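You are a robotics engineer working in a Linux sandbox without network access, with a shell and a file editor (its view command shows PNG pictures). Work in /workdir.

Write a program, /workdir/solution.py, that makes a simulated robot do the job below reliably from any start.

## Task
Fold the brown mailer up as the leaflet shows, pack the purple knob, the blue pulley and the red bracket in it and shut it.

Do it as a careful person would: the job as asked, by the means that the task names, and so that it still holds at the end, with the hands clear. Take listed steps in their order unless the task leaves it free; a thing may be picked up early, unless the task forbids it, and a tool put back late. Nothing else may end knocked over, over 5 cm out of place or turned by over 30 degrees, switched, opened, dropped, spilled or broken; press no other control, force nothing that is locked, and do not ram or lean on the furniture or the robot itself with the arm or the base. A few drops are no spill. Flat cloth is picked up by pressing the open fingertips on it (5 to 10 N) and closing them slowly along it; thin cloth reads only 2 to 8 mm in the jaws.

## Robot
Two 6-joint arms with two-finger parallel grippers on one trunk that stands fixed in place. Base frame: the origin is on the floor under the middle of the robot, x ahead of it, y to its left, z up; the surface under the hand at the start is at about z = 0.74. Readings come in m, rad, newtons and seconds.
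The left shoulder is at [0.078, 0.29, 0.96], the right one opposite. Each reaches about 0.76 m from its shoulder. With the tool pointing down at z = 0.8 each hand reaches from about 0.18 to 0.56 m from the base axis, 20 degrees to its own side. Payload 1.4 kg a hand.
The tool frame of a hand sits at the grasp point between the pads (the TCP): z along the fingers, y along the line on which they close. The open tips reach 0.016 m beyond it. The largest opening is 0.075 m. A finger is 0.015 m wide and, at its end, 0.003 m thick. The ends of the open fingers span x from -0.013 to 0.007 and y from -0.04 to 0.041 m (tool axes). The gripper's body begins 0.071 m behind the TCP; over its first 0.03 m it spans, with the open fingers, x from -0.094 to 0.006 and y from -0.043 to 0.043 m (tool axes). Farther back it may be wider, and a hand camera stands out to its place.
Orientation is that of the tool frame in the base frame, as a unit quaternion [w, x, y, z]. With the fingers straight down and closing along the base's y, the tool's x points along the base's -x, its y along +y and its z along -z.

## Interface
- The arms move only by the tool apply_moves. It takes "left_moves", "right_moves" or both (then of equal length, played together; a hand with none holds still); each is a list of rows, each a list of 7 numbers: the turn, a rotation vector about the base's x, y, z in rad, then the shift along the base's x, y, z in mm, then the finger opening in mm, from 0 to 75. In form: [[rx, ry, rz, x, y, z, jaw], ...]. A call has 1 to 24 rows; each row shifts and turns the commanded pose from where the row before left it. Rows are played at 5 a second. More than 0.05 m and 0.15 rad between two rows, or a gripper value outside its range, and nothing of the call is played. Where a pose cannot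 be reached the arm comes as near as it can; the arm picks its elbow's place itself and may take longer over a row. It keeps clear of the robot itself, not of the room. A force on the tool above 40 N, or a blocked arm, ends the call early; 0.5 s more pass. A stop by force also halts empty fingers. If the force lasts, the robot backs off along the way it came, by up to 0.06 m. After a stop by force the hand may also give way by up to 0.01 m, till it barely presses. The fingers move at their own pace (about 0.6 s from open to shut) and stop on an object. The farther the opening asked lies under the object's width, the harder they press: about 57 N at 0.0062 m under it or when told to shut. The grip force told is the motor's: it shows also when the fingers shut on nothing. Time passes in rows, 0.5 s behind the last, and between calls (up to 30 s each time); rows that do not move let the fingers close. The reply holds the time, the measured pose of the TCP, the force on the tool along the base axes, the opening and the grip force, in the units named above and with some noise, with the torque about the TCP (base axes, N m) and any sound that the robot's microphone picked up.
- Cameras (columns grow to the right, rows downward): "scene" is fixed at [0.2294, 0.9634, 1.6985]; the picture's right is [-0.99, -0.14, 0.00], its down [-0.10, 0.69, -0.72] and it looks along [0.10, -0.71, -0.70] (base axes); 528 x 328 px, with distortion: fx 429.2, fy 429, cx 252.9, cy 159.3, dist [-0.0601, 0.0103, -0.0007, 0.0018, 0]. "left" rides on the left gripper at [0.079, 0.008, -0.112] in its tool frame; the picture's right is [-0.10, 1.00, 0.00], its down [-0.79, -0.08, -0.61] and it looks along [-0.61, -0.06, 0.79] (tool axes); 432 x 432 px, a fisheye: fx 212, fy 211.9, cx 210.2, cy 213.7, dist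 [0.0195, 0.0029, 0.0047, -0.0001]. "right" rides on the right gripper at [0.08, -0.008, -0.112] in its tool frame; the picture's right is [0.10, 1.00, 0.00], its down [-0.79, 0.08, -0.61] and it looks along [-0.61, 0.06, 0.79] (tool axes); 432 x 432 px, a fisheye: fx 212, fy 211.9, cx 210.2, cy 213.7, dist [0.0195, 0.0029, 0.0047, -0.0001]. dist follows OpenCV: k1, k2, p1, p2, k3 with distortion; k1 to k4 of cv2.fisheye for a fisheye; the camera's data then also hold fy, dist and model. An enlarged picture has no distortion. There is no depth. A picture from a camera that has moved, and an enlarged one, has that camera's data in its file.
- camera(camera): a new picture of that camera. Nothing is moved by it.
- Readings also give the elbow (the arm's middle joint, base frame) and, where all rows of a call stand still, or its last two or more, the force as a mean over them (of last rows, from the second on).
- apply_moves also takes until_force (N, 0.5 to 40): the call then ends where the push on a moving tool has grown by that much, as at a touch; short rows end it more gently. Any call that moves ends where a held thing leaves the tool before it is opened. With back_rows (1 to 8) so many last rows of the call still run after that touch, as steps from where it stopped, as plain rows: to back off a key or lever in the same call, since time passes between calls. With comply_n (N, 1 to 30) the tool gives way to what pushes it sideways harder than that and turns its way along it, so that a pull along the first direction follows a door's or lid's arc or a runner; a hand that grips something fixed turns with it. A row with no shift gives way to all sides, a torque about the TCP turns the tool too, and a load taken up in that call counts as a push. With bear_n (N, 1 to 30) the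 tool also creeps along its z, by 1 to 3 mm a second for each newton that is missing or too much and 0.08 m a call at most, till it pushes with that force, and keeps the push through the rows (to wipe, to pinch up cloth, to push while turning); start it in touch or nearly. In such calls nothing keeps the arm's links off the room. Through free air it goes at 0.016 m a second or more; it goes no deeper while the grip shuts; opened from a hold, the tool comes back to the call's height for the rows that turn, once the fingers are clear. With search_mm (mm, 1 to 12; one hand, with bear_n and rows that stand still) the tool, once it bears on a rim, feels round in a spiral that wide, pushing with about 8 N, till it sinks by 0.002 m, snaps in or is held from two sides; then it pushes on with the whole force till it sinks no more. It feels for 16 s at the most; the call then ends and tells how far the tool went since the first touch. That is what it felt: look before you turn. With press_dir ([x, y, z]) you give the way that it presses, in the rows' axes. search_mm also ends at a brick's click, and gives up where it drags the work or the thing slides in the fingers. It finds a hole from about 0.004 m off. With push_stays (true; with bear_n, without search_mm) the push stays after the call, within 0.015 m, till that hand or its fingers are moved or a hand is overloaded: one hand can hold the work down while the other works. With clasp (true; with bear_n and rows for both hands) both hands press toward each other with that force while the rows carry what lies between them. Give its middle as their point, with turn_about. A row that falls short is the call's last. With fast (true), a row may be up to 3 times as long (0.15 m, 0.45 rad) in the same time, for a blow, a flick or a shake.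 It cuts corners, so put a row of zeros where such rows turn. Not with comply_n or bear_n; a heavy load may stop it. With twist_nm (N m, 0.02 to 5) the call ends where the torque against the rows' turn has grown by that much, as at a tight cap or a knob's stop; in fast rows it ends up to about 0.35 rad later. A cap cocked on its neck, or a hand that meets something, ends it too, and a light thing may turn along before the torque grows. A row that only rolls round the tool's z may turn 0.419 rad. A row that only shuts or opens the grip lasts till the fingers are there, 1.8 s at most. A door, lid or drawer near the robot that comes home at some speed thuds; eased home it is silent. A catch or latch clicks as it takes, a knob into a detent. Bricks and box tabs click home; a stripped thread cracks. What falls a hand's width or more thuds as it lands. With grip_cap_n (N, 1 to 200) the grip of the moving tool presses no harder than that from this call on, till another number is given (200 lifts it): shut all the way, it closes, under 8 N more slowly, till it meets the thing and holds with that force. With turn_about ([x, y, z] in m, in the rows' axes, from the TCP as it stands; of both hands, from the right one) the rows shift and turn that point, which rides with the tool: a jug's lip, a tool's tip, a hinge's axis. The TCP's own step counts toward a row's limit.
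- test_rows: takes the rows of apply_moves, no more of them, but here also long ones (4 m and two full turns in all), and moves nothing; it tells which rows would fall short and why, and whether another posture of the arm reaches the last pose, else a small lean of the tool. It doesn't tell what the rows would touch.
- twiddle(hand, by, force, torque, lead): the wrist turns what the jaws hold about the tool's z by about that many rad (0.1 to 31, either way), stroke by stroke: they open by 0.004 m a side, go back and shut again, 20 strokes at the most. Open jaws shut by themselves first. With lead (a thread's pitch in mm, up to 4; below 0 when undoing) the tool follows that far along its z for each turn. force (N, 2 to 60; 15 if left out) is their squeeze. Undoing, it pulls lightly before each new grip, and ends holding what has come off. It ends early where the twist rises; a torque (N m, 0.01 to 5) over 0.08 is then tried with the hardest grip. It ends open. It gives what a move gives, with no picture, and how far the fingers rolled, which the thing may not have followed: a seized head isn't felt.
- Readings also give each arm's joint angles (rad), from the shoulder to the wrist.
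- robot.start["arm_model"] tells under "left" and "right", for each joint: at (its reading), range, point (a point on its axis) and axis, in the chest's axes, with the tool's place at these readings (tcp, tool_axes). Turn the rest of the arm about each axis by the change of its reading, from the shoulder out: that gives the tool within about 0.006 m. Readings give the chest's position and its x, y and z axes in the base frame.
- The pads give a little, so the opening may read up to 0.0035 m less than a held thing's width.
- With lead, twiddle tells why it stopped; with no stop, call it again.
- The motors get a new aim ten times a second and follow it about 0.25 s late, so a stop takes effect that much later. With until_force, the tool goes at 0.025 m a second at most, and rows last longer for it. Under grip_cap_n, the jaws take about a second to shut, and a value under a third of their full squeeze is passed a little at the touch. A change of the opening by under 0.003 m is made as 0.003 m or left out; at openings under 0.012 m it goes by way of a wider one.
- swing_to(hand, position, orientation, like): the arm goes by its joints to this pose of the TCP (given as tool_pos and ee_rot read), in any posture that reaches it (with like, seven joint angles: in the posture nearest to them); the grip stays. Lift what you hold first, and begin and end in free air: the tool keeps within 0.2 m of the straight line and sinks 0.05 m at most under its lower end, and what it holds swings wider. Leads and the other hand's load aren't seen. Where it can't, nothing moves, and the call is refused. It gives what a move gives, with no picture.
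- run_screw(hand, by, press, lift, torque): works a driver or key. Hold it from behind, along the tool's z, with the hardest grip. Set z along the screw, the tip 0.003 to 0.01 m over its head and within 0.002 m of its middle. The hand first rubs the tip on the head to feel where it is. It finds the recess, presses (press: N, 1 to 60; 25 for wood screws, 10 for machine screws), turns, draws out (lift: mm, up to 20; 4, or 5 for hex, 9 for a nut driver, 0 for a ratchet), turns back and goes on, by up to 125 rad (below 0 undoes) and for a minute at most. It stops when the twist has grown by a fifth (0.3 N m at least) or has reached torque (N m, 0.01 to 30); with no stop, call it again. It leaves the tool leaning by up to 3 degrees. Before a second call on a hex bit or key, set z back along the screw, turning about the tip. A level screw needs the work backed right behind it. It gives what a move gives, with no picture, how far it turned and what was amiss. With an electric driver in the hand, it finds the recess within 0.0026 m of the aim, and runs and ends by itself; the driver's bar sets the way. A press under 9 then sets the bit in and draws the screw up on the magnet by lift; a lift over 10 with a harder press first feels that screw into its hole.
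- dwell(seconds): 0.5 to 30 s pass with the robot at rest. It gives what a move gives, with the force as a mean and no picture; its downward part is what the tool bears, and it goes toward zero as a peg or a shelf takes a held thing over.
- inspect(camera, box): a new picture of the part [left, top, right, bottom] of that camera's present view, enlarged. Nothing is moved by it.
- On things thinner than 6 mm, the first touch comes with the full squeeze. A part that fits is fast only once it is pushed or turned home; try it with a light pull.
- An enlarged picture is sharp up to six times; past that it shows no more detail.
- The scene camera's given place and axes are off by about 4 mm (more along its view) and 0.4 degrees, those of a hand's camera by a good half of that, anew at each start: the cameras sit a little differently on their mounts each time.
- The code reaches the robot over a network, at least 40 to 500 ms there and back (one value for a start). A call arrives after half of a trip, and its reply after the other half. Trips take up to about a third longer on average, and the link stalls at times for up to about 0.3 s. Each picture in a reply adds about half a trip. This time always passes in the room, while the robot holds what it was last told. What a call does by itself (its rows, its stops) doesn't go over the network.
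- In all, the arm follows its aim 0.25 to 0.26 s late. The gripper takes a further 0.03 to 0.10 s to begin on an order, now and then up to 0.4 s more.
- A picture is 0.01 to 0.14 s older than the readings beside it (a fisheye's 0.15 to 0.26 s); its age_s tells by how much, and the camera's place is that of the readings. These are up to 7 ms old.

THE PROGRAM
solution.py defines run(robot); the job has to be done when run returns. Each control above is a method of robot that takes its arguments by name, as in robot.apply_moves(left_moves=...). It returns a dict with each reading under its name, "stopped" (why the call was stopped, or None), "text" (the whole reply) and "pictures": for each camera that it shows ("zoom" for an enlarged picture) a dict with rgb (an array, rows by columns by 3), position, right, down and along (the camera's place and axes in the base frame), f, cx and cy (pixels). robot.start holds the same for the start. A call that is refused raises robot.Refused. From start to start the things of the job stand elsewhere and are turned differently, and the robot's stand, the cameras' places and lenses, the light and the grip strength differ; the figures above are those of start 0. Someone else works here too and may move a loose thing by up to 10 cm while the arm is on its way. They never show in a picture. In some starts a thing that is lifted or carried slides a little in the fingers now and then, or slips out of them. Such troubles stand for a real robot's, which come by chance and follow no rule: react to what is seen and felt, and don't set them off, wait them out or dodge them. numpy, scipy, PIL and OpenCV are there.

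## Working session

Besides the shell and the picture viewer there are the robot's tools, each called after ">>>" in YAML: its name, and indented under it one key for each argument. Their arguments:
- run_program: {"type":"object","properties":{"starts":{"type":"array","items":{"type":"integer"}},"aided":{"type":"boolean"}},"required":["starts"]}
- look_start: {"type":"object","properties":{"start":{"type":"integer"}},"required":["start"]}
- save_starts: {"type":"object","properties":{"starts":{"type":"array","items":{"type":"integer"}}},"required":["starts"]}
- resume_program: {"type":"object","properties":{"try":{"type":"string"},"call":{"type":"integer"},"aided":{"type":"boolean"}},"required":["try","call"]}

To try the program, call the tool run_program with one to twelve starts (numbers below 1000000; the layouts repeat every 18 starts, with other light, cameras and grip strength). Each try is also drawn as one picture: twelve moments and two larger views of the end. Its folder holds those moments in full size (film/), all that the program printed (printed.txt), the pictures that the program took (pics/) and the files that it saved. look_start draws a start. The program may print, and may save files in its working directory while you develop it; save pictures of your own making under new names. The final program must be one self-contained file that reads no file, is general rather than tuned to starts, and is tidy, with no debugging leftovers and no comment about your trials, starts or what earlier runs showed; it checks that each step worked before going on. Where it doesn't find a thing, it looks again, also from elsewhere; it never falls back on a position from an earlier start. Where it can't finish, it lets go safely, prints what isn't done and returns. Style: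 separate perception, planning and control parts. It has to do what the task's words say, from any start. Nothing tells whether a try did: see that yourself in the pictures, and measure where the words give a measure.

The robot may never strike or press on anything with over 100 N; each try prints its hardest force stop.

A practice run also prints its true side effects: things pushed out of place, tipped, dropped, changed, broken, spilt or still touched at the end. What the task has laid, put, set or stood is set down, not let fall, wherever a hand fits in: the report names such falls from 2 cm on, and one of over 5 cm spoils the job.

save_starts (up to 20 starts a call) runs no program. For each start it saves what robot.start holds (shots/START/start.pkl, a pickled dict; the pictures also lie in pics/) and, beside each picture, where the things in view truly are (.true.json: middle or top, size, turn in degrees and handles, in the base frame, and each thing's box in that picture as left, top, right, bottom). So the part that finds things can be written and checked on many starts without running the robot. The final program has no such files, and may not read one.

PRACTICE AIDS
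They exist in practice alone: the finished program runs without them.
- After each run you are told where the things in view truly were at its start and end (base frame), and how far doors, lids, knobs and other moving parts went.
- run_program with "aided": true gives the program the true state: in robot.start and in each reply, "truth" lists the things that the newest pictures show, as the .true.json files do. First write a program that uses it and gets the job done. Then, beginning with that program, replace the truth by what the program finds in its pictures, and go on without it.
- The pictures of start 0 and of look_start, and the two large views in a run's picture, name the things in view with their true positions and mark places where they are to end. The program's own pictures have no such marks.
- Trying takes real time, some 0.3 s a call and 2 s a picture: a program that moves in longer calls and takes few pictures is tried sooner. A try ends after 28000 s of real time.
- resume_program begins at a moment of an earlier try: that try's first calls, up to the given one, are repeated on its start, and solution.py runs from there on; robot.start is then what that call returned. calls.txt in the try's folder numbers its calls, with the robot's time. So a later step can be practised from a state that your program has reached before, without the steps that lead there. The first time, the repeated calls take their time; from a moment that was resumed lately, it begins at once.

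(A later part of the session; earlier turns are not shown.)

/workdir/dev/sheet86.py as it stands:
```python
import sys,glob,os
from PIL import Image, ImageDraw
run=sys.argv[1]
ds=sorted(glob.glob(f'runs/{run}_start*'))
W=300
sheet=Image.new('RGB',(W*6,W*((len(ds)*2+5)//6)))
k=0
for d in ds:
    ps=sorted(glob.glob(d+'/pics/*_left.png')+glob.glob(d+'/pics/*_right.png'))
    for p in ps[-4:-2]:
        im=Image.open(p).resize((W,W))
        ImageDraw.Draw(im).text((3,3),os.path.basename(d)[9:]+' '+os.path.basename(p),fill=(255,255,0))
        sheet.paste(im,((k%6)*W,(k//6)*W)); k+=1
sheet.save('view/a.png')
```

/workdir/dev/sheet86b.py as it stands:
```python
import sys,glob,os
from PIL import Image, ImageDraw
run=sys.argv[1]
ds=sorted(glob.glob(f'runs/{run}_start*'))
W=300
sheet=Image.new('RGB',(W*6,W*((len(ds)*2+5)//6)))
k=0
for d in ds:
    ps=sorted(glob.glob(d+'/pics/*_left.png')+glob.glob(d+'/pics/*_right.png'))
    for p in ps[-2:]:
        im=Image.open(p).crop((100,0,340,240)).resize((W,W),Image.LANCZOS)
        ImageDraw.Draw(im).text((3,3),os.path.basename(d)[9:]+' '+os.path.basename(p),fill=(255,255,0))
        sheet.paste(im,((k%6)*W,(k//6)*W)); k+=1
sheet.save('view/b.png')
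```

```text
truly, parts that move: brown mailer right inner wall turns from 90 (shut) to 0 (open) degrees: 0 at the start, 0 to 112.2 on the way, 97.2 at the end; brown mailer right wall top turns from 90 (shut) to 0 (open) degrees: 0 at the start, 0 to 98.1 on the way, 82.1 at the end; brown mailer left outer wall turns from 90 (shut) to 0 (open) degrees: 0 at the start, 0 to 90.6 on the way, 89.6 at the end; brown mailer right outer wall turns from 90 (shut) to 0 (open) degrees: 0 at the start, 0 to 90.4 on the way, 89.6 at the end; brown mailer left wall top turns from 90 (shut) to 0 (open) degrees: 0 at the start, 0 to 98.2 on the way, 80.4 at the end; brown mailer left front ear turns from 90 (shut) to 0 (open) degrees: -0 at the start, -0.2 to 169.3 on the way, 89.5 at the end; brown mailer left inner wall turns from 90 (shut) to 0 (open) degrees: 0 at the start, 0 to 110.9 on the way, 98.7 at the end; brown mailer right front ear turns from 90 (shut) to 0 (open) degrees: -0 at the start, -0 to 165.5 on the way, 89.5 at the end

start 650708: the program ran to its end; ended at 689 s after 487 calls; force stops 0; side effects: none; picture: runs/093_start650708/film.png
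truly, at the start (base frame, m): brown mailer middle [0.262, -0.045, 0.741], turned -78.0 degrees; purple knob middle [0.536, 0.225, 0.75], turned -166.0 degrees; brown mailer inside top [0.266, -0.044, 0.743], turned -78.0 degrees; blue pulley middle [0.521, -0.147, 0.75], turned -118.0 degrees; red bracket middle [0.489, -0.226, 0.75], turned -36.0 degrees; brown mailer left back ear middle [0.323, 0.094, 0.741], turned to 0.0 degrees (shut 90.0, open 0.0); brown mailer left lid wing middle [0.415, 0.1, 0.741], turned to 0.0 degrees (shut 90.0, open 0.0); brown mailer left outer wall middle [0.235, 0.08, 0.741], turned to 0.0 degrees (shut 90.0, open 0.0); brown mailer left wall top middle [0.228, 0.111, 0.741], turned to 0.0 degrees (shut 90.0, open 0.0); brown mailer right outer wall middle [0.29, -0.17, 0.741], turned to 0.0 degrees (shut 90.0, open 0.0); brown mailer left inner wall middle [0.221, 0.142, 0.741], turned to 0.0 degrees (shut 90.0, open 0.0); brown mailer right wall top middle [0.297, -0.201, 0.741], turned to 0.0 degrees (shut 90.0, open 0.0); brown mailer back wall middle [0.351, -0.025, 0.741], turned to -0.0 degrees (shut 90.0, open 0.0); brown mailer right inner wall middle [0.303, -0.232, 0.741], turned to 0.0 degrees (shut 90.0, open 0.0); brown mailer right back ear middle [0.376, -0.145, 0.741], turned to 0.0 degrees (shut 90.0, open 0.0); brown mailer right front ear middle [0.201, -0.184, 0.741], turned to -0.0 degrees (shut 90.0, open 0.0)
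truly, at the end (base frame, m): brown mailer left wall top middle [0.357, 0.089, 0.8], turned to 80.4 degrees (shut 90.0, open 0.0); brown mailer right wall top middle [0.374, -0.1, 0.8], turned to 82.3 degrees (shut 90.0, open 0.0); brown mailer left lid wing middle [0.358, 0.08, 0.776], turned to 92.4 degrees (shut 90.0, open 0.0); brown mailer left inner wall middle [0.357, 0.086, 0.772], turned to 98.8 degrees (shut 90.0, open 0.0); brown mailer left outer wall middle [0.357, 0.093, 0.771], turned to 89.6 degrees (shut 90.0, open 0.0); brown mailer right lid wing middle [0.373, -0.092, 0.776], turned to 91.0 degrees (shut 90.0, open 0.0); brown mailer right outer wall middle [0.374, -0.104, 0.771], turned to 89.6 degrees (shut 90.0, open 0.0); brown mailer right inner wall middle [0.373, -0.097, 0.772], turned to 96.9 degrees (shut 90.0, open 0.0); brown mailer lid middle [0.366, -0.006, 0.797], turned to 91.0 degrees (shut 90.0, open 0.0); brown mailer front wall middle [0.304, -0.011, 0.77], turned to 89.2 degrees (shut 90.0, open 0.0); brown mailer back wall middle [0.426, 0.0, 0.771], turned to 91.2 degrees (shut 90.0, open 0.0); crank middle [0.356, -0.36, 0.766], turned 90.0 degrees; spool pinion middle [0.426, -0.346, 0.774], turned -90.0 degrees; red hex driver middle [0.485, 0.384, 0.818], turned -90.0 degrees; crank gear middle [0.426, -0.416, 0.783], turned -90.0 degrees; gear holder middle [0.393, -0.421, 0.747], turned -90.0 degrees
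truly, parts that move: brown mailer left back ear turns from 90 (shut) to 0 (open) degrees: 0 at the start, -28.8 to 166.3 on the way, 89.5 at the end; brown mailer left lid wing turns from 90 (shut) to 0 (open) degrees: 0 at the start, 0 to 156.6 on the way, 92.4 at the end; brown mailer left outer wall turns from 90 (shut) to 0 (open) degrees: 0 at the start, 0 to 90.5 on the way, 89.6 at the end; brown mailer left wall top turns from 90 (shut) to 0 (open) degrees: 0 at the start, 0 to 99 on the way, 80.4 at the end; brown mailer right outer wall turns from 90 (shut) to 0 (open) degrees: 0 at the start, 0 to 90.4 on the way, 89.6 at the end; brown mailer left inner wall turns from 90 (shut) to 0 (open) degrees: 0 at the start, 0 to 106.6 on the way, 98.8 at the end; brown mailer right wall top turns from 90 (shut) to 0 (open) degrees: 0 at the start, 0 to 98.3 on the way, 82.3 at the end; brown mailer back wall turns from 90 (shut) to 0 (open) degrees: -0 at the start, -0 to 148.3 on the way, 91.2 at the end

start 660215: the program ran to its end; ended at 751 s after 484 calls; force stops 0; side effects: none; picture: runs/093_start660215/film.png
truly, at the start (base frame, m): brown mailer middle [0.253, -0.044, 0.741], turned -98.0 degrees; purple knob middle [0.511, 0.213, 0.75], turned 32.0 degrees; brown mailer inside top [0.257, -0.045, 0.743], turned -98.0 degrees; blue pulley middle [0.536, -0.252, 0.75], turned -135.0 degrees; red bracket middle [0.425, -0.301, 0.75], turned -179.0 degrees; brown mailer left outer wall middle [0.272, 0.082, 0.741], turned to 0.0 degrees (shut 90.0, open 0.0); brown mailer left wall top middle [0.277, 0.114, 0.741], turned to 0.0 degrees (shut 90.0, open 0.0); brown mailer left back ear middle [0.359, 0.064, 0.741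], turned to 0.0 degrees (shut 90.0, open 0.0); brown mailer left inner wall middle [0.281, 0.146, 0.741], turned to 0.0 degrees (shut 90.0, open 0.0); brown mailer left front ear middle [0.183, 0.09, 0.741], turned to -0.0 degrees (shut 90.0, open 0.0); brown mailer right back ear middle [0.324, -0.178, 0.741], turned to 0.0 degrees (shut 90.0, open 0.0); brown mailer right outer wall middle [0.235, -0.17, 0.741], turned to 0.0 degrees (shut 90.0, open 0.0); brown mailer back wall middle [0.343, -0.057, 0.741], turned to -0.0 degrees (shut 90.0, open 0.0); brown mailer front wall middle [0.164, -0.031, 0.741], turned to 0.0 degrees (shut 90.0, open 0.0); brown mailer right wall top middle [0.23, -0.202, 0.741], turned to 0.0 degrees (shut 90.0, open 0.0); brown mailer right inner wall middle [0.225, -0.234, 0.741], turned to 0.0 degrees (shut 90.0, open 0.0)
truly, at the end (base frame, m): brown mailer right wall top middle [0.361, -0.14, 0.8], turned to 80.5 degrees (shut 90.0, open 0.0); brown mailer left wall top middle [0.376, 0.05, 0.8], turned to 81.9 degrees (shut 90.0, open 0.0); brown mailer right lid wing middle [0.362, -0.131, 0.776], turned to 91.4 degrees (shut 90.0, open 0.0); brown mailer right inner wall middle [0.362, -0.136, 0.772], turned to 98.7 degrees (shut 90.0, open 0.0); brown mailer right outer wall middle [0.361, -0.143, 0.771], turned to 89.6 degrees (shut 90.0, open 0.0); brown mailer left lid wing middle [0.376, 0.041, 0.776], turned to 94.1 degrees (shut 90.0, open 0.0); brown mailer left outer wall middle [0.377, 0.054, 0.771], turned to 89.6 degrees (shut 90.0, open 0.0); brown mailer left inner wall middle [0.376, 0.046, 0.772], turned to 97.3 degrees (shut 90.0, open 0.0); brown mailer lid middle [0.369, -0.045, 0.797], turned to 91.2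 degrees (shut 90.0, open 0.0); brown mailer front wall middle [0.307, -0.04, 0.77], turned to 89.3 degrees (shut 90.0, open 0.0); brown mailer tuck flap middle [0.31, -0.04, 0.769], turned to 88.4 degrees (shut 90.0, open 0.0); brown mailer back wall middle [0.43, -0.05, 0.771], turned to 91.1 degrees (shut 90.0, open 0.0); red hex driver middle [0.485, 0.334, 0.818], turned -90.0 degrees; crank middle [0.356, -0.41, 0.766], turned 90.0 degrees; spool pinion middle [0.426, -0.396, 0.774], turned -90.0 degrees; crank gear middle [0.426, -0.466, 0.783], turned -90.0 degrees
truly, parts that move: brown mailer left outer wall turns from 90 (shut) to 0 (open) degrees: 0 at the start, 0 to 90.4 on the way, 89.6 at the end; brown mailer left wall top turns from 90 (shut) to 0 (open) degrees: 0 at the start, 0 to 98.2 on the way, 81.9 at the end; brown mailer left back ear turns from 90 (shut) to 0 (open) degrees: 0 at the start, -30.4 to 151 on the way, 89.6 at the end; brown mailer left inner wall turns from 90 (shut) to 0 (open) degrees: 0 at the start, 0 to 110.3 on the way, 97.3 at the end; brown mailer left front ear turns from 90 (shut) to 0 (open) degrees: -0 at the start, -0 to 163.8 on the way, 89.5 at the end; brown mailer right back ear turns from 90 (shut) to 0 (open) degrees: 0 at the start, -30.4 to 161.4 on the way, 89.6 at the end; brown mailer right outer wall turns from 90 (shut) to 0 (open) degrees: 0 at the start, 0 to 90.5 on the way, 89.6 at the end; brown mailer back wall turns from 90 (shut) to 0 (open) degrees: -0 at the start, -0 to 148.7 on the way, 91.1 at the end

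start 936068: the program ran to its end; ended at 879 s after 512 calls; force stops 0; side effects: none; picture: runs/093_start936068/film.png
truly, at the start (base frame, m): brown mailer middle [0.327, 0.102, 0.741], turned -98.0 degrees; purple knob middle [0.488, 0.296, 0.75], turned -76.0 degrees; brown mailer inside top [0.331, 0.101, 0.743], turned -98.0 degrees; blue pulley middle [0.379, -0.214, 0.75], turned 84.0 degrees; red bracket middle [0.459, -0.208, 0.75], turned 30.0 degrees; brown mailer left outer wall middle [0.345, 0.228, 0.741], turned to 0.0 degrees (shut 90.0, open 0.0); brown mailer left wall top middle [0.35, 0.26, 0.741], turned to 0.0 degrees (shut 90.0, open 0.0); brown mailer left back ear middle [0.433, 0.21, 0.741], turned to 0.0 degrees (shut 90.0, open 0.0); brown mailer left front ear middle [0.256, 0.235, 0.741], turned to -0.0 degrees (shut 90.0, open 0.0); brown mailer left inner wall middle [0.354, 0.291, 0.741], turned to 0.0 degrees (shut 90.0, open 0.0); brown mailer back wall middle [0.416, 0.088, 0.741], turned to -0.0 degrees (shut 90.0, open 0.0); brown mailer front wall middle [0.237, 0.115, 0.741], turned to 0.0 degrees (shut 90.0, open 0.0); brown mailer right wall top middle [0.303, -0.057, 0.741], turned to 0.0 degrees (shut 90.0, open 0.0); brown mailer right inner wall middle [0.299, -0.088, 0.741], turned to 0.0 degrees (shut 90.0, open 0.0); brown mailer right front ear middle [0.221, -0.006, 0.741], turned to -0.0 degrees (shut 90.0, open 0.0); brown mailer left lid wing middle [0.521, 0.183, 0.741], turned to 0.0 degrees (shut 90.0, open 0.0)
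truly, at the end (base frame, m): brown mailer left wall top middle [0.357, 0.134, 0.8], turned to 80.7 degrees (shut 90.0, open 0.0); brown mailer right wall top middle [0.372, -0.055, 0.8], turned to 81.7 degrees (shut 90.0, open 0.0); brown mailer left lid wing middle [0.357, 0.125, 0.776], turned to 94.1 degrees (shut 90.0, open 0.0); brown mailer left inner wall middle [0.357, 0.131, 0.772], turned to 98.5 degrees (shut 90.0, open 0.0); brown mailer left outer wall middle [0.357, 0.138, 0.771], turned to 89.6 degrees (shut 90.0, open 0.0); brown mailer right lid wing middle [0.372, -0.046, 0.776], turned to 93.7 degrees (shut 90.0, open 0.0); brown mailer right outer wall middle [0.373, -0.059, 0.771], turned to 89.6 degrees (shut 90.0, open 0.0); brown mailer right inner wall middle [0.372, -0.052, 0.772], turned to 97.5 degrees (shut 90.0, open 0.0); brown mailer lid middle [0.365, 0.04, 0.797], turned to 91.0 degrees (shut 90.0, open 0.0); brown mailer front wall middle [0.303, 0.035, 0.77], turned to 89.2 degrees (shut 90.0, open 0.0); brown mailer tuck flap middle [0.306, 0.035, 0.769], turned to 88.6 degrees (shut 90.0, open 0.0); brown mailer back wall middle [0.425, 0.045, 0.771], turned to 91.2 degrees (shut 90.0, open 0.0); crank middle [0.406, -0.31, 0.766], turned 90.0 degrees; spool pinion middle [0.476, -0.296, 0.774], turned -90.0 degrees; crank gear middle [0.476, -0.366, 0.783], turned -90.0 degrees; red hex driver middle [0.535, 0.434, 0.818], turned -90.0 degrees
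truly, parts that move: brown mailer left outer wall turns from 90 (shut) to 0 (open) degrees: 0 at the start, 0 to 90.6 on the way, 89.6 at the end; brown mailer left wall top turns from 90 (shut) to 0 (open) degrees: 0 at the start, 0 to 98.8 on the way, 80.7 at the end; brown mailer left back ear turns from 90 (shut) to 0 (open) degrees: 0 at the start, -36.9 to 167 on the way, 89.6 at the end; brown mailer left front ear turns from 90 (shut) to 0 (open) degrees: -0 at the start, -0 to 166.7 on the way, 89.5 at the end; brown mailer left inner wall turns from 90 (shut) to 0 (open) degrees: 0 at the start, 0 to 111.8 on the way, 98.5 at the end; brown mailer back wall turns from 90 (shut) to 0 (open) degrees: -0 at the start, -0 to 150.2 on the way, 91.2 at the end; brown mailer front wall turns from 90 (shut) to 0 (open) degrees: 0 at the start, 0 to 90.2 on the way, 89.2 at the end; brown mailer right wall top turns from 90 (shut) to 0 (open) degrees: 0 at the start, 0 to 98.2 on the way, 81.7 at the end

start 696430: the program ran to its end; ended at 721 s after 485 calls; force stops 0; side effects: none; picture: runs/093_start696430/film.png
truly, at the start (base frame, m): brown mailer middle [0.277, 0.174, 0.741], turned -85.0 degrees; purple knob middle [0.405, 0.378, 0.75], turned -165.0 degrees; brown mailer inside top [0.281, 0.174, 0.743], turned -85.0 degrees; blue pulley middle [0.563, -0.014, 0.75], turned 131.0 degrees; red bracket middle [0.371, -0.174, 0.75], turned 1.0 degrees; brown mailer right inner wall middle [0.292, -0.017, 0.741], turned to 0.0 degrees (shut 90.0, open 0.0); brown mailer right wall top middle [0.29, 0.015, 0.741], turned to 0.0 degrees (shut 90.0, open 0.0); brown mailer right outer wall middle [0.287, 0.047, 0.741],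 turned to 0.0 degrees (shut 90.0, open 0.0); brown mailer right front ear middle [0.198, 0.045, 0.741], turned to -0.0 degrees (shut 90.0, open 0.0); brown mailer right back ear middle [0.375, 0.059, 0.741], turned to 0.0 degrees (shut 90.0, open 0.0); brown mailer left outer wall middle [0.266, 0.301, 0.741], turned to 0.0 degrees (shut 90.0, open 0.0); brown mailer left back ear middle [0.356, 0.303, 0.741], turned to 0.0 degrees (shut 90.0, open 0.0); brown mailer left wall top middle [0.264, 0.333, 0.741], turned to 0.0 degrees (shut 90.0, open 0.0); brown mailer back wall middle [0.367, 0.181, 0.741], turned to -0.0 degrees (shut 90.0, open 0.0); brown mailer left inner wall middle [0.261, 0.365, 0.741], turned to 0.0 degrees (shut 90.0, open 0.0); brown mailer left front ear middle [0.178, 0.289, 0.741], turned to -0.0 degrees (shut 90.0, open 0.0)
truly, at the end (base frame, m): brown mailer left wall top middle [0.361, 0.134, 0.8], turned to 80.4 degrees (shut 90.0, open 0.0); brown mailer right wall top middle [0.369, -0.056, 0.8], turned to 81.8 degrees (shut 90.0, open 0.0); brown mailer left lid wing middle [0.361, 0.125, 0.776], turned to 92.5 degrees (shut 90.0, open 0.0); brown mailer left inner wall middle [0.361, 0.131, 0.772], turned to 98.8 degrees (shut 90.0, open 0.0); brown mailer left outer wall middle [0.361, 0.138, 0.771], turned to 89.6 degrees (shut 90.0, open 0.0); brown mailer right lid wing middle [0.368, -0.046, 0.776], turned to 93.7 degrees (shut 90.0, open 0.0); brown mailer right outer wall middle [0.369, -0.059, 0.771], turned to 89.6 degrees (shut 90.0, open 0.0); brown mailer right inner wall middle [0.369, -0.052, 0.772], turned to 97.4 degrees (shut 90.0, open 0.0); brown mailer lid middle [0.365, 0.039, 0.797], turned to 91.1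 degrees (shut 90.0, open 0.0); brown mailer front wall middle [0.303, 0.037, 0.77], turned to 89.3 degrees (shut 90.0, open 0.0); brown mailer tuck flap middle [0.306, 0.037, 0.769], turned to 88.4 degrees (shut 90.0, open 0.0); brown mailer back wall middle [0.426, 0.042, 0.771], turned to 91.1 degrees (shut 90.0, open 0.0); crank middle [0.356, -0.26, 0.766], turned 90.0 degrees; spool pinion middle [0.426, -0.246, 0.774], turned -90.0 degrees; crank gear middle [0.426, -0.316, 0.783], turned -90.0 degrees; spacer tube middle [0.356, -0.35, 0.763], turned -90.0 degrees
truly, parts that move: brown mailer right inner wall turns from 90 (shut) to 0 (open) degrees: 0 at the start, 0 to 111.8 on the way, 97.4 at the end; brown mailer right wall top turns from 90 (shut) to 0 (open) degrees: 0 at the start, 0 to 99.1 on the way, 81.8 at the end; brown mailer right outer wall turns from 90 (shut) to 0 (open) degrees: 0 at the start, 0 to 90.4 on the way, 89.6 at the end; brown mailer right front ear turns from 90 (shut) to 0 (open) degrees: -0 at the start, -0 to 170.1 on the way, 89.6 at the end; brown mailer right back ear turns from 90 (shut) to 0 (open) degrees: 0 at the start, -30.8 to 147.9 on the way, 89.6 at the end; brown mailer left outer wall turns from 90 (shut) to 0 (open) degrees: 0 at the start, 0 to 90.4 on the way, 89.6 at the end; brown mailer left back ear turns from 90 (shut) to 0 (open) degrees: 0 at the start, -30.8 to 169.3 on the way, 89.6 at the end; brown mailer left wall top turns from 90 (shut) to 0 (open) degrees: 0 at the start, 0 to 98.4 on the way, 80.4 at the end

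start 315519: the program ran to its end; ended at 730 s after 490 calls; force stops 0; side effects: none; picture: runs/093_start315519/film.png
truly, at the start (base frame, m): brown mailer middle [0.252, 0.252, 0.741], turned -72.0 degrees; purple knob middle [0.203, 0.532, 0.75], turned 65.0 degrees; brown mailer inside top [0.256, 0.253, 0.743], turned -72.0 degrees; blue pulley middle [0.42, 0.09, 0.75], turned 65.0 degrees; red bracket middle [0.35, -0.079, 0.75], turned 15.0 degrees; brown mailer right inner wall middle [0.31, 0.069, 0.741], turned to 0.0 degrees (shut 90.0, open 0.0); brown mailer right wall top middle [0.301, 0.1, 0.741], turned to 0.0 degrees (shut 90.0, open 0.0); brown mailer left back ear middle [0.3, 0.396, 0.741], turned to 0.0 degrees (shut 90.0, open 0.0); brown mailer right front ear middle [0.204, 0.108, 0.741], turned to -0.0 degrees (shut 90.0, open 0.0); brown mailer right outer wall middle [0.291, 0.13, 0.741], turned to 0.0 degrees (shut 90.0, open 0.0); brown mailer left outer wall middle [0.213, 0.373, 0.741], turned to 0.0 degrees (shut 90.0, open 0.0); brown mailer left wall top middle [0.203, 0.404, 0.741], turned to 0.0 degrees (shut 90.0, open 0.0); brown mailer left lid wing middle [0.391, 0.41, 0.741], turned to 0.0 degrees (shut 90.0, open 0.0); brown mailer back wall middle [0.338, 0.279, 0.741], turned to -0.0 degrees (shut 90.0, open 0.0); brown mailer left inner wall middle [0.194, 0.435, 0.741], turned to 0.0 degrees (shut 90.0, open 0.0); brown mailer right back ear middle [0.374, 0.163, 0.741], turned to 0.0 degrees (shut 90.0, open 0.0)
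truly, at the end (base frame, m): brown mailer left wall top middle [0.366, 0.139, 0.8], turned to 80.8 degrees (shut 90.0, open 0.0); brown mailer right wall top middle [0.381, -0.051, 0.8], turned to 81.9 degrees (shut 90.0, open 0.0); brown mailer left lid wing middle [0.366, 0.13, 0.776], turned to 93.7 degrees (shut 90.0, open 0.0); brown mailer left inner wall middle [0.366, 0.135, 0.772], turned to 98.4 degrees (shut 90.0, open 0.0); brown mailer left outer wall middle [0.365, 0.142, 0.771], turned to 89.6 degrees (shut 90.0, open 0.0); brown mailer right lid wing middle [0.38, -0.041, 0.776], turned to 94.4 degrees (shut 90.0, open 0.0); brown mailer right outer wall middle [0.381, -0.054, 0.771], turned to 89.6 degrees (shut 90.0, open 0.0); brown mailer right inner wall middle [0.381, -0.047, 0.772], turned to 97.3 degrees (shut 90.0, open 0.0); brown mailer lid middle [0.374, 0.044, 0.797], turned to 90.9 degrees (shut 90.0, open 0.0); brown mailer front wall middle [0.312, 0.039, 0.77], turned to 89.2 degrees (shut 90.0, open 0.0); brown mailer back wall middle [0.434, 0.049, 0.771], turned to 91.2 degrees (shut 90.0, open 0.0); crank middle [0.506, -0.003, 0.766], turned 135.0 degrees; bearing plate middle [0.523, -0.141, 0.744], turned -45.0 degrees; spacer tube middle [0.57, -0.066, 0.763], turned -45.0 degrees; spool pinion middle [0.546, 0.057, 0.774], turned -45.0 degrees; crank gear middle [0.595, 0.007, 0.783], turned -45.0 degrees
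truly, parts that move: brown mailer right inner wall turns from 90 (shut) to 0 (open) degrees: 0 at the start, 0 to 111.2 on the way, 97.3 at the end; brown mailer right wall top turns from 90 (shut) to 0 (open) degrees: 0 at the start, 0 to 98.2 on the way, 81.9 at the end; brown mailer left back ear turns from 90 (shut) to 0 (open) degrees: 0 at the start, -40.9 to 171.6 on the way, 89.6 at the end; brown mailer right front ear turns from 90 (shut) to 0 (open) degrees: -0 at the start, -0 to 162 on the way, 89.5 at the end; brown mailer right outer wall turns from 90 (shut) to 0 (open) degrees: 0 at the start, 0 to 90.4 on the way, 89.6 at the end; brown mailer left outer wall turns from 90 (shut) to 0 (open) degrees: 0 at the start, 0 to 90.1 on the way, 89.6 at the end; brown mailer left wall top turns from 90 (shut) to 0 (open) degrees: 0 at the start, 0 to 98.2 on the way, 80.8 at the end; brown mailer left lid wing turns from 90 (shut) to 0 (open) degrees: 0 at the start, 0 to 160 on the way, 93.7 at the end

start 946442: the program ran to its end; ended at 760 s after 495 calls; force stops 0; side effects: none; picture: runs/093_start946442/film.png
truly, at the start (base frame, m): brown mailer middle [0.334, -0.041, 0.741], turned -107.0 degrees; purple knob middle [0.512, 0.137, 0.75], turned -25.0 degrees; brown mailer inside top [0.337, -0.042, 0.743], turned -107.0 degrees; blue pulley middle [0.494, -0.355, 0.75], turned 173.0 degrees; red bracket middle [0.346, -0.38, 0.75], turned 149.0 degrees; brown mailer right inner wall middle [0.276, -0.224, 0.741], turned to 0.0 degrees (shut 90.0, open 0.0); brown mailer right wall top middle [0.286, -0.193, 0.741], turned to 0.0 degrees (shut 90.0, open 0.0); brown mailer right outer wall middle [0.296,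 -0.162, 0.741], turned to 0.0 degrees (shut 90.0, open 0.0); brown mailer front wall middle [0.248, -0.014, 0.741], turned to 0.0 degrees (shut 90.0, open 0.0); brown mailer right back ear middle [0.382, -0.184, 0.741], turned to 0.0 degrees (shut 90.0, open 0.0); brown mailer left front ear middle [0.285, 0.103, 0.741], turned to -0.0 degrees (shut 90.0, open 0.0); brown mailer left outer wall middle [0.372, 0.081, 0.741], turned to 0.0 degrees (shut 90.0, open 0.0); brown mailer right front ear middle [0.212, -0.131, 0.741], turned to -0.0 degrees (shut 90.0, open 0.0); brown mailer left wall top middle [0.381, 0.112, 0.741], turned to 0.0 degrees (shut 90.0, open 0.0); brown mailer right lid wing middle [0.474, -0.198, 0.741], turned to 0.0 degrees (shut 90.0, open 0.0); brown mailer left inner wall middle [0.391, 0.142, 0.741], turned to 0.0 degrees (shut 90.0, open 0.0)
truly, at the end (base frame, m): brown mailer right wall top middle [0.381, -0.151, 0.8], turned to 81.6 degrees (shut 90.0, open 0.0); brown mailer left wall top middle [0.367, 0.039, 0.8], turned to 80.6 degrees (shut 90.0, open 0.0); brown mailer right lid wing middle [0.38, -0.141, 0.776], turned to 94.8 degrees (shut 90.0, open 0.0); brown mailer left lid wing middle [0.367, 0.03, 0.776], turned to 91.2 degrees (shut 90.0, open 0.0); brown mailer right outer wall middle [0.382, -0.154, 0.771], turned to 89.6 degrees (shut 90.0, open 0.0); brown mailer right inner wall middle [0.381, -0.147, 0.772], turned to 97.6 degrees (shut 90.0, open 0.0); brown mailer left outer wall middle [0.367, 0.042, 0.771], turned to 89.6 degrees (shut 90.0, open 0.0); brown mailer left inner wall middle [0.367, 0.035, 0.772], turned to 98.6 degrees (shut 90.0, open 0.0); brown mailer lid middle [0.374, -0.056, 0.797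], turned to 91.0 degrees (shut 90.0, open 0.0); brown mailer front wall middle [0.312, -0.061, 0.77], turned to 89.3 degrees (shut 90.0, open 0.0); brown mailer tuck flap middle [0.315, -0.061, 0.769], turned to 88.6 degrees (shut 90.0, open 0.0); brown mailer back wall middle [0.435, -0.052, 0.771], turned to 91.2 degrees (shut 90.0, open 0.0); red hex driver middle [0.535, 0.284, 0.818], turned -90.0 degrees; crank middle [0.406, -0.46, 0.766], turned 90.0 degrees; spool pinion middle [0.476, -0.446, 0.774], turned -90.0 degrees; tool stand middle [0.503, 0.33, 0.763], turned -90.0 degrees
truly, parts that move: brown mailer right inner wall turns from 90 (shut) to 0 (open) degrees: 0 at the start, 0 to 106.5 on the way, 97.6 at the end; brown mailer right wall top turns from 90 (shut) to 0 (open) degrees: 0 at the start, -0.2 to 98.5 on the way, 81.6 at the end; brown mailer right outer wall turns from 90 (shut) to 0 (open) degrees: 0 at the start, 0 to 90.5 on the way, 89.6 at the end; brown mailer front wall turns from 90 (shut) to 0 (open) degrees: 0 at the start, 0 to 89.7 on the way, 89.3 at the end; brown mailer right back ear turns from 90 (shut) to 0 (open) degrees: 0 at the start, -28.4 to 155 on the way, 89.6 at the end; brown mailer left front ear turns from 90 (shut) to 0 (open) degrees: -0 at the start, -0.3 to 158.1 on the way, 89.5 at the end; brown mailer left outer wall turns from 90 (shut) to 0 (open) degrees: 0 at the start, 0 to 90.4 on the way, 89.6 at the end; brown mailer right front ear turns from 90 (shut) to 0 (open) degrees: -0 at the start, -0 to 167.8 on the way, 89.6 at the end

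start 949912: the program ran to its end; ended at 851 s after 489 calls; force stops 0; side effects: none; picture: runs/093_start949912/film.png
truly, at the start (base frame, m): brown mailer middle [0.286, 0.096, 0.741], turned -111.0 degrees; purple knob middle [0.506, 0.277, 0.75], turned 40.0 degrees; brown mailer inside top [0.289, 0.095, 0.743], turned -111.0 degrees; blue pulley middle [0.436, -0.224, 0.75], turned -147.0 degrees; red bracket middle [0.216, -0.187, 0.75], turned -112.0 degrees; brown mailer right lid wing middle [0.417, -0.069, 0.741], turned to 0.0 degrees (shut 90.0, open 0.0); spool pinion middle [0.426, -0.296, 0.774], turned -90.0 degrees; brown mailer right back ear middle [0.326, -0.05, 0.741], turned to 0.0 degrees (shut 90.0, open 0.0); crank middle [0.356, -0.31, 0.766], turned 90.0 degrees; brown mailer left outer wall middle [0.331, 0.216, 0.741], turned to 0.0 degrees (shut 90.0, open 0.0); brown mailer front wall middle [0.201, 0.128, 0.741], turned to 0.0 degrees (shut 90.0, open 0.0); brown mailer left front ear middle [0.245, 0.242, 0.741], turned to -0.0 degrees (shut 90.0, open 0.0); brown mailer left wall top middle [0.342, 0.246, 0.741], turned to 0.0 degrees (shut 90.0, open 0.0); brown mailer right inner wall middle [0.218, -0.083, 0.741], turned to 0.0 degrees (shut 90.0, open 0.0); brown mailer right wall top middle [0.229, -0.053, 0.741], turned to 0.0 degrees (shut 90.0, open 0.0); brown mailer back wall middle [0.371, 0.064, 0.741], turned to -0.0 degrees (shut 90.0, open 0.0)
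truly, at the end (base frame, m): brown mailer right wall top middle [0.365, -0.047, 0.8], turned to 80.5 degrees (shut 90.0, open 0.0); brown mailer left wall top middle [0.382, 0.143, 0.8], turned to 86.5 degrees (shut 90.0, open 0.0); brown mailer right lid wing middle [0.366, -0.038, 0.776], turned to 91.9 degrees (shut 90.0, open 0.0); brown mailer left lid wing middle [0.381, 0.133, 0.776], turned to 95.1 degrees (shut 90.0, open 0.0); brown mailer right inner wall middle [0.366, -0.043, 0.772], turned to 98.7 degrees (shut 90.0, open 0.0); brown mailer right outer wall middle [0.365, -0.05, 0.771], turned to 89.6 degrees (shut 90.0, open 0.0); brown mailer left outer wall middle [0.382, 0.146, 0.771], turned to 89.5 degrees (shut 90.0, open 0.0); brown mailer left inner wall middle [0.381, 0.139, 0.771], turned to 92.7 degrees (shut 90.0, open 0.0); brown mailer lid middle [0.374, 0.048, 0.797], turned to 91.1 degrees (shut 90.0, open 0.0); brown mailer front wall middle [0.312, 0.053, 0.77], turned to 89.4 degrees (shut 90.0, open 0.0); brown mailer tuck flap middle [0.315, 0.053, 0.769], turned to 88.4 degrees (shut 90.0, open 0.0); brown mailer back wall middle [0.434, 0.043, 0.771], turned to 91.1 degrees (shut 90.0, open 0.0); red hex driver middle [0.485, 0.434, 0.818], turned -90.0 degrees; crank middle [0.356, -0.31, 0.766], turned 90.0 degrees; spool pinion middle [0.426, -0.296, 0.774], turned -90.0 degrees; crank gear middle [0.426, -0.366, 0.783], turned -90.0 degrees
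truly, parts that move: brown mailer right lid wing turns from 90 (shut) to 0 (open) degrees: 0 at the start, 0 to 155.1 on the way, 91.9 at the end; brown mailer right back ear turns from 90 (shut) to 0 (open) degrees: 0 at the start, -37.4 to 169.3 on the way, 89.6 at the end; brown mailer left outer wall turns from 90 (shut) to 0 (open) degrees: 0 at the start, 0 to 90.4 on the way, 89.5 at the end; brown mailer front wall turns from 90 (shut) to 0 (open) degrees: 0 at the start, 0 to 89.5 on the way, 89.4 at the end; brown mailer left front ear turns from 90 (shut) to 0 (open) degrees: -0 at the start, -0 to 168.5 on the way, 89.6 at the end; brown mailer left wall top turns from 90 (shut) to 0 (open) degrees: 0 at the start, 0 to 98.3 on the way, 86.5 at the end; brown mailer right inner wall turns from 90 (shut) to 0 (open) degrees: 0 at the start, 0 to 111 on the way, 98.7 at the end; brown mailer right wall top turns from 90 (shut) to 0 (open) degrees: 0 at the start, 0 to 98.8 on the way, 80.5 at the end

start 795244: the program ran to its end; ended at 722 s after 494 calls; force stops 0; side effects: none; picture: runs/093_start795244/film.png
truly, at the start (base frame, m): brown mailer middle [0.32, -0.01, 0.741], turned -71.0 degrees; purple knob middle [0.521, 0.238, 0.75], turned -118.0 degrees; brown mailer inside top [0.324, -0.009, 0.743], turned -71.0 degrees; blue pulley middle [0.534, -0.234, 0.75], turned 15.0 degrees; red bracket middle [0.287, -0.295, 0.75], turned 56.0 degrees; brown mailer left outer wall middle [0.278, 0.11, 0.741], turned to 0.0 degrees (shut 90.0, open 0.0); brown mailer left wall top middle [0.267, 0.141, 0.741], turned to 0.0 degrees (shut 90.0, open 0.0); brown mailer left front ear middle [0.195, 0.076, 0.741],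 turned to -0.0 degrees (shut 90.0, open 0.0); brown mailer left inner wall middle [0.257, 0.171, 0.741], turned to 0.0 degrees (shut 90.0, open 0.0); brown mailer left back ear middle [0.364, 0.135, 0.741], turned to 0.0 degrees (shut 90.0, open 0.0); brown mailer front wall middle [0.235, -0.04, 0.741], turned to 0.0 degrees (shut 90.0, open 0.0); brown mailer right front ear middle [0.276, -0.155, 0.741], turned to -0.0 degrees (shut 90.0, open 0.0); brown mailer back wall middle [0.406, 0.02, 0.741], turned to -0.0 degrees (shut 90.0, open 0.0); brown mailer right outer wall middle [0.362, -0.13, 0.741], turned to 0.0 degrees (shut 90.0, open 0.0); brown mailer right wall top middle [0.373, -0.161, 0.741], turned to 0.0 degrees (shut 90.0, open 0.0); brown mailer right inner wall middle [0.383, -0.191, 0.741], turned to 0.0 degrees (shut 90.0, open 0.0)
truly, at the end (base frame, m): brown mailer left wall top middle [0.351, 0.089, 0.8], turned to 80.6 degrees (shut 90.0, open 0.0); brown mailer right wall top middle [0.367, -0.101, 0.8], turned to 82.0 degrees (shut 90.0, open 0.0); brown mailer left lid wing middle [0.352, 0.079, 0.776], turned to 92.9 degrees (shut 90.0, open 0.0); brown mailer right lid wing middle [0.366, -0.091, 0.776], turned to 95.2 degrees (shut 90.0, open 0.0); brown mailer left inner wall middle [0.352, 0.085, 0.772], turned to 98.6 degrees (shut 90.0, open 0.0); brown mailer left outer wall middle [0.351, 0.092, 0.771], turned to 89.6 degrees (shut 90.0, open 0.0); brown mailer right outer wall middle [0.368, -0.104, 0.771], turned to 89.6 degrees (shut 90.0, open 0.0); brown mailer right inner wall middle [0.367, -0.097, 0.772], turned to 97.2 degrees (shut 90.0, open 0.0); brown mailer lid middle [0.36, -0.006, 0.797], turned to 91.0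 degrees (shut 90.0, open 0.0); brown mailer front wall middle [0.298, -0.011, 0.77], turned to 89.2 degrees (shut 90.0, open 0.0); brown mailer tuck flap middle [0.301, -0.011, 0.769], turned to 88.6 degrees (shut 90.0, open 0.0); brown mailer back wall middle [0.42, -0.001, 0.771], turned to 91.2 degrees (shut 90.0, open 0.0); crank middle [0.356, -0.36, 0.766], turned 90.0 degrees; spool pinion middle [0.426, -0.346, 0.774], turned -90.0 degrees; red hex driver middle [0.485, 0.384, 0.818], turned -90.0 degrees; crank gear middle [0.426, -0.416, 0.783], turned -90.0 degrees
truly, parts that move: brown mailer left outer wall turns from 90 (shut) to 0 (open) degrees: 0 at the start, 0 to 90.5 on the way, 89.6 at the end; brown mailer left wall top turns from 90 (shut) to 0 (open) degrees: 0 at the start, 0 to 98.9 on the way, 80.6 at the end; brown mailer left front ear turns from 90 (shut) to 0 (open) degrees: -0 at the start, -1 to 163.5 on the way, 89.5 at the end; brown mailer left inner wall turns from 90 (shut) to 0 (open) degrees: 0 at the start, 0 to 110.8 on the way, 98.6 at the end; brown mailer left back ear turns from 90 (shut) to 0 (open) degrees: 0 at the start, -28.9 to 165.1 on the way, 89.6 at the end; brown mailer front wall turns from 90 (shut) to 0 (open) degrees: 0 at the start, 0 to 90.2 on the way, 89.2 at the end; brown mailer right front ear turns from 90 (shut) to 0 (open) degrees: -0 at the start, -0 to 164.6 on the way, 89.5 at the end; brown mailer back wall turns from 90 (shut) to 0 (open) degrees: -0 at the start, -0 to 148.3 on the way, 91.2 at the end
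While folding the front wall: the left hand missed the front wall: it closed to 0.0 mm

start 900949: the program ran to its end; ended at 701 s after 483 calls; force stops 0; side effects: none; picture: runs/093_start900949/film.png
truly, at the start (base frame, m): brown mailer middle [0.369, -0.002, 0.741], turned -97.0 degrees; purple knob middle [0.638, 0.151, 0.75], turned -125.0 degrees; brown mailer inside top [0.373, -0.003, 0.743], turned -97.0 degrees; blue pulley middle [0.572, -0.274, 0.75], turned 41.0 degrees; red bracket middle [0.464, -0.272, 0.75], turned 70.0 degrees; brown mailer left front ear middle [0.296, 0.13, 0.741], turned to -0.0 degrees (shut 90.0, open 0.0); brown mailer front wall middle [0.28, 0.009, 0.741], turned to 0.0 degrees (shut 90.0, open 0.0); brown mailer left outer wall middle [0.385, 0.124, 0.741], turned to 0.0 degrees (shut 90.0, open 0.0); brown mailer left wall top middle [0.389, 0.157, 0.741], turned to 0.0 degrees (shut 90.0, open 0.0); bearing plate middle [0.37, -0.47, 0.744], turned -90.0 degrees; brown mailer left inner wall middle [0.393, 0.188, 0.741], turned to 0.0 degrees (shut 90.0, open 0.0); brown mailer right front ear middle [0.266, -0.113, 0.741], turned to -0.0 degrees (shut 90.0, open 0.0); brown mailer left back ear middle [0.473, 0.108, 0.741], turned to 0.0 degrees (shut 90.0, open 0.0); spacer tube middle [0.456, -0.502, 0.763], turned -90.0 degrees; brown mailer back wall middle [0.459, -0.013, 0.741], turned to -0.0 degrees (shut 90.0, open 0.0); spacer tube middle [0.456, -0.45, 0.763], turned -90.0 degrees
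truly, at the end (base frame, m): brown mailer right wall top middle [0.371, -0.099, 0.8], turned to 80.5 degrees (shut 90.0, open 0.0); brown mailer left wall top middle [0.389, 0.091, 0.8], turned to 82.1 degrees (shut 90.0, open 0.0); brown mailer right lid wing middle [0.372, -0.091, 0.776], turned to 90.2 degrees (shut 90.0, open 0.0); brown mailer right inner wall middle [0.371, -0.095, 0.772], turned to 98.7 degrees (shut 90.0, open 0.0); brown mailer right outer wall middle [0.37, -0.102, 0.771], turned to 89.6 degrees (shut 90.0, open 0.0); brown mailer left lid wing middle [0.389, 0.083, 0.776], turned to 89.0 degrees (shut 90.0, open 0.0); brown mailer left outer wall middle [0.39, 0.094, 0.771], turned to 89.6 degrees (shut 90.0, open 0.0); brown mailer left inner wall middle [0.389, 0.087, 0.772], turned to 97.2 degrees (shut 90.0, open 0.0); brown mailer lid middle [0.381, -0.004, 0.797], turned to 91.5 degrees (shut 90.0, open 0.0); brown mailer front wall middle [0.318, 0.002, 0.77], turned to 89.4 degrees (shut 90.0, open 0.0); brown mailer tuck flap middle [0.322, 0.002, 0.769], turned to 88.0 degrees (shut 90.0, open 0.0); brown mailer back wall middle [0.441, -0.01, 0.771], turned to 90.7 degrees (shut 90.0, open 0.0); crank middle [0.456, -0.36, 0.766], turned 90.0 degrees; spool pinion middle [0.526, -0.346, 0.774], turned -90.0 degrees; red hex driver middle [0.585, 0.384, 0.818], turned -90.0 degrees; crank gear middle [0.526, -0.416, 0.783], turned -90.0 degrees
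truly, parts that move: brown mailer left front ear turns from 90 (shut) to 0 (open) degrees: -0 at the start, -0 to 165.6 on the way, 89.5 at the end; brown mailer front wall turns from 90 (shut) to 0 (open) degrees: 0 at the start, 0 to 91.3 on the way, 89.4 at the end; brown mailer left outer wall turns from 90 (shut) to 0 (open) degrees: 0 at the start, 0 to 90.4 on the way, 89.6 at the end; brown mailer left wall top turns from 90 (shut) to 0 (open) degrees: 0 at the start, 0 to 98.2 on the way, 82.1 at the end; brown mailer left inner wall turns from 90 (shut) to 0 (open) degrees: 0 at the start, 0 to 110.7 on the way, 97.2 at the end; brown mailer right front ear turns from 90 (shut) to 0 (open) degrees: -0 at the start, -0 to 164.6 on the way, 89.5 at the end; brown mailer left back ear turns from 90 (shut) to 0 (open) degrees: 0 at the start, -22.5 to 151.4 on the way, 89.6 at the end; brown mailer back wall turns from 90 (shut) to 0 (open) degrees: -0 at the start, -0 to 145.8 on the way, 90.7 at the end
```

```bash
cd /workdir && cmp solution.py dev/validated_091.py && echo same && python3 dev/sheet86.py 093 && python3 dev/sheet86b.py 093 && for d in runs/093_*; do echo "== $d"; cat $d/printed.txt; done
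```

```text
same
== runs/093_start315519
== runs/093_start498475
While folding the back wall: stopped in row 17 (right hand): the force on the tool passed its limit at 40 N (the readings are from after the stop); the commanded pose is now the measured one
== runs/093_start610727
== runs/093_start650708
== runs/093_start660215
== runs/093_start668202
== runs/093_start696430
== runs/093_start795244
While folding the front wall: the left hand missed the front wall: it closed to 0.0 mm
== runs/093_start900949
== runs/093_start936068
== runs/093_start946442
== runs/093_start949912
```

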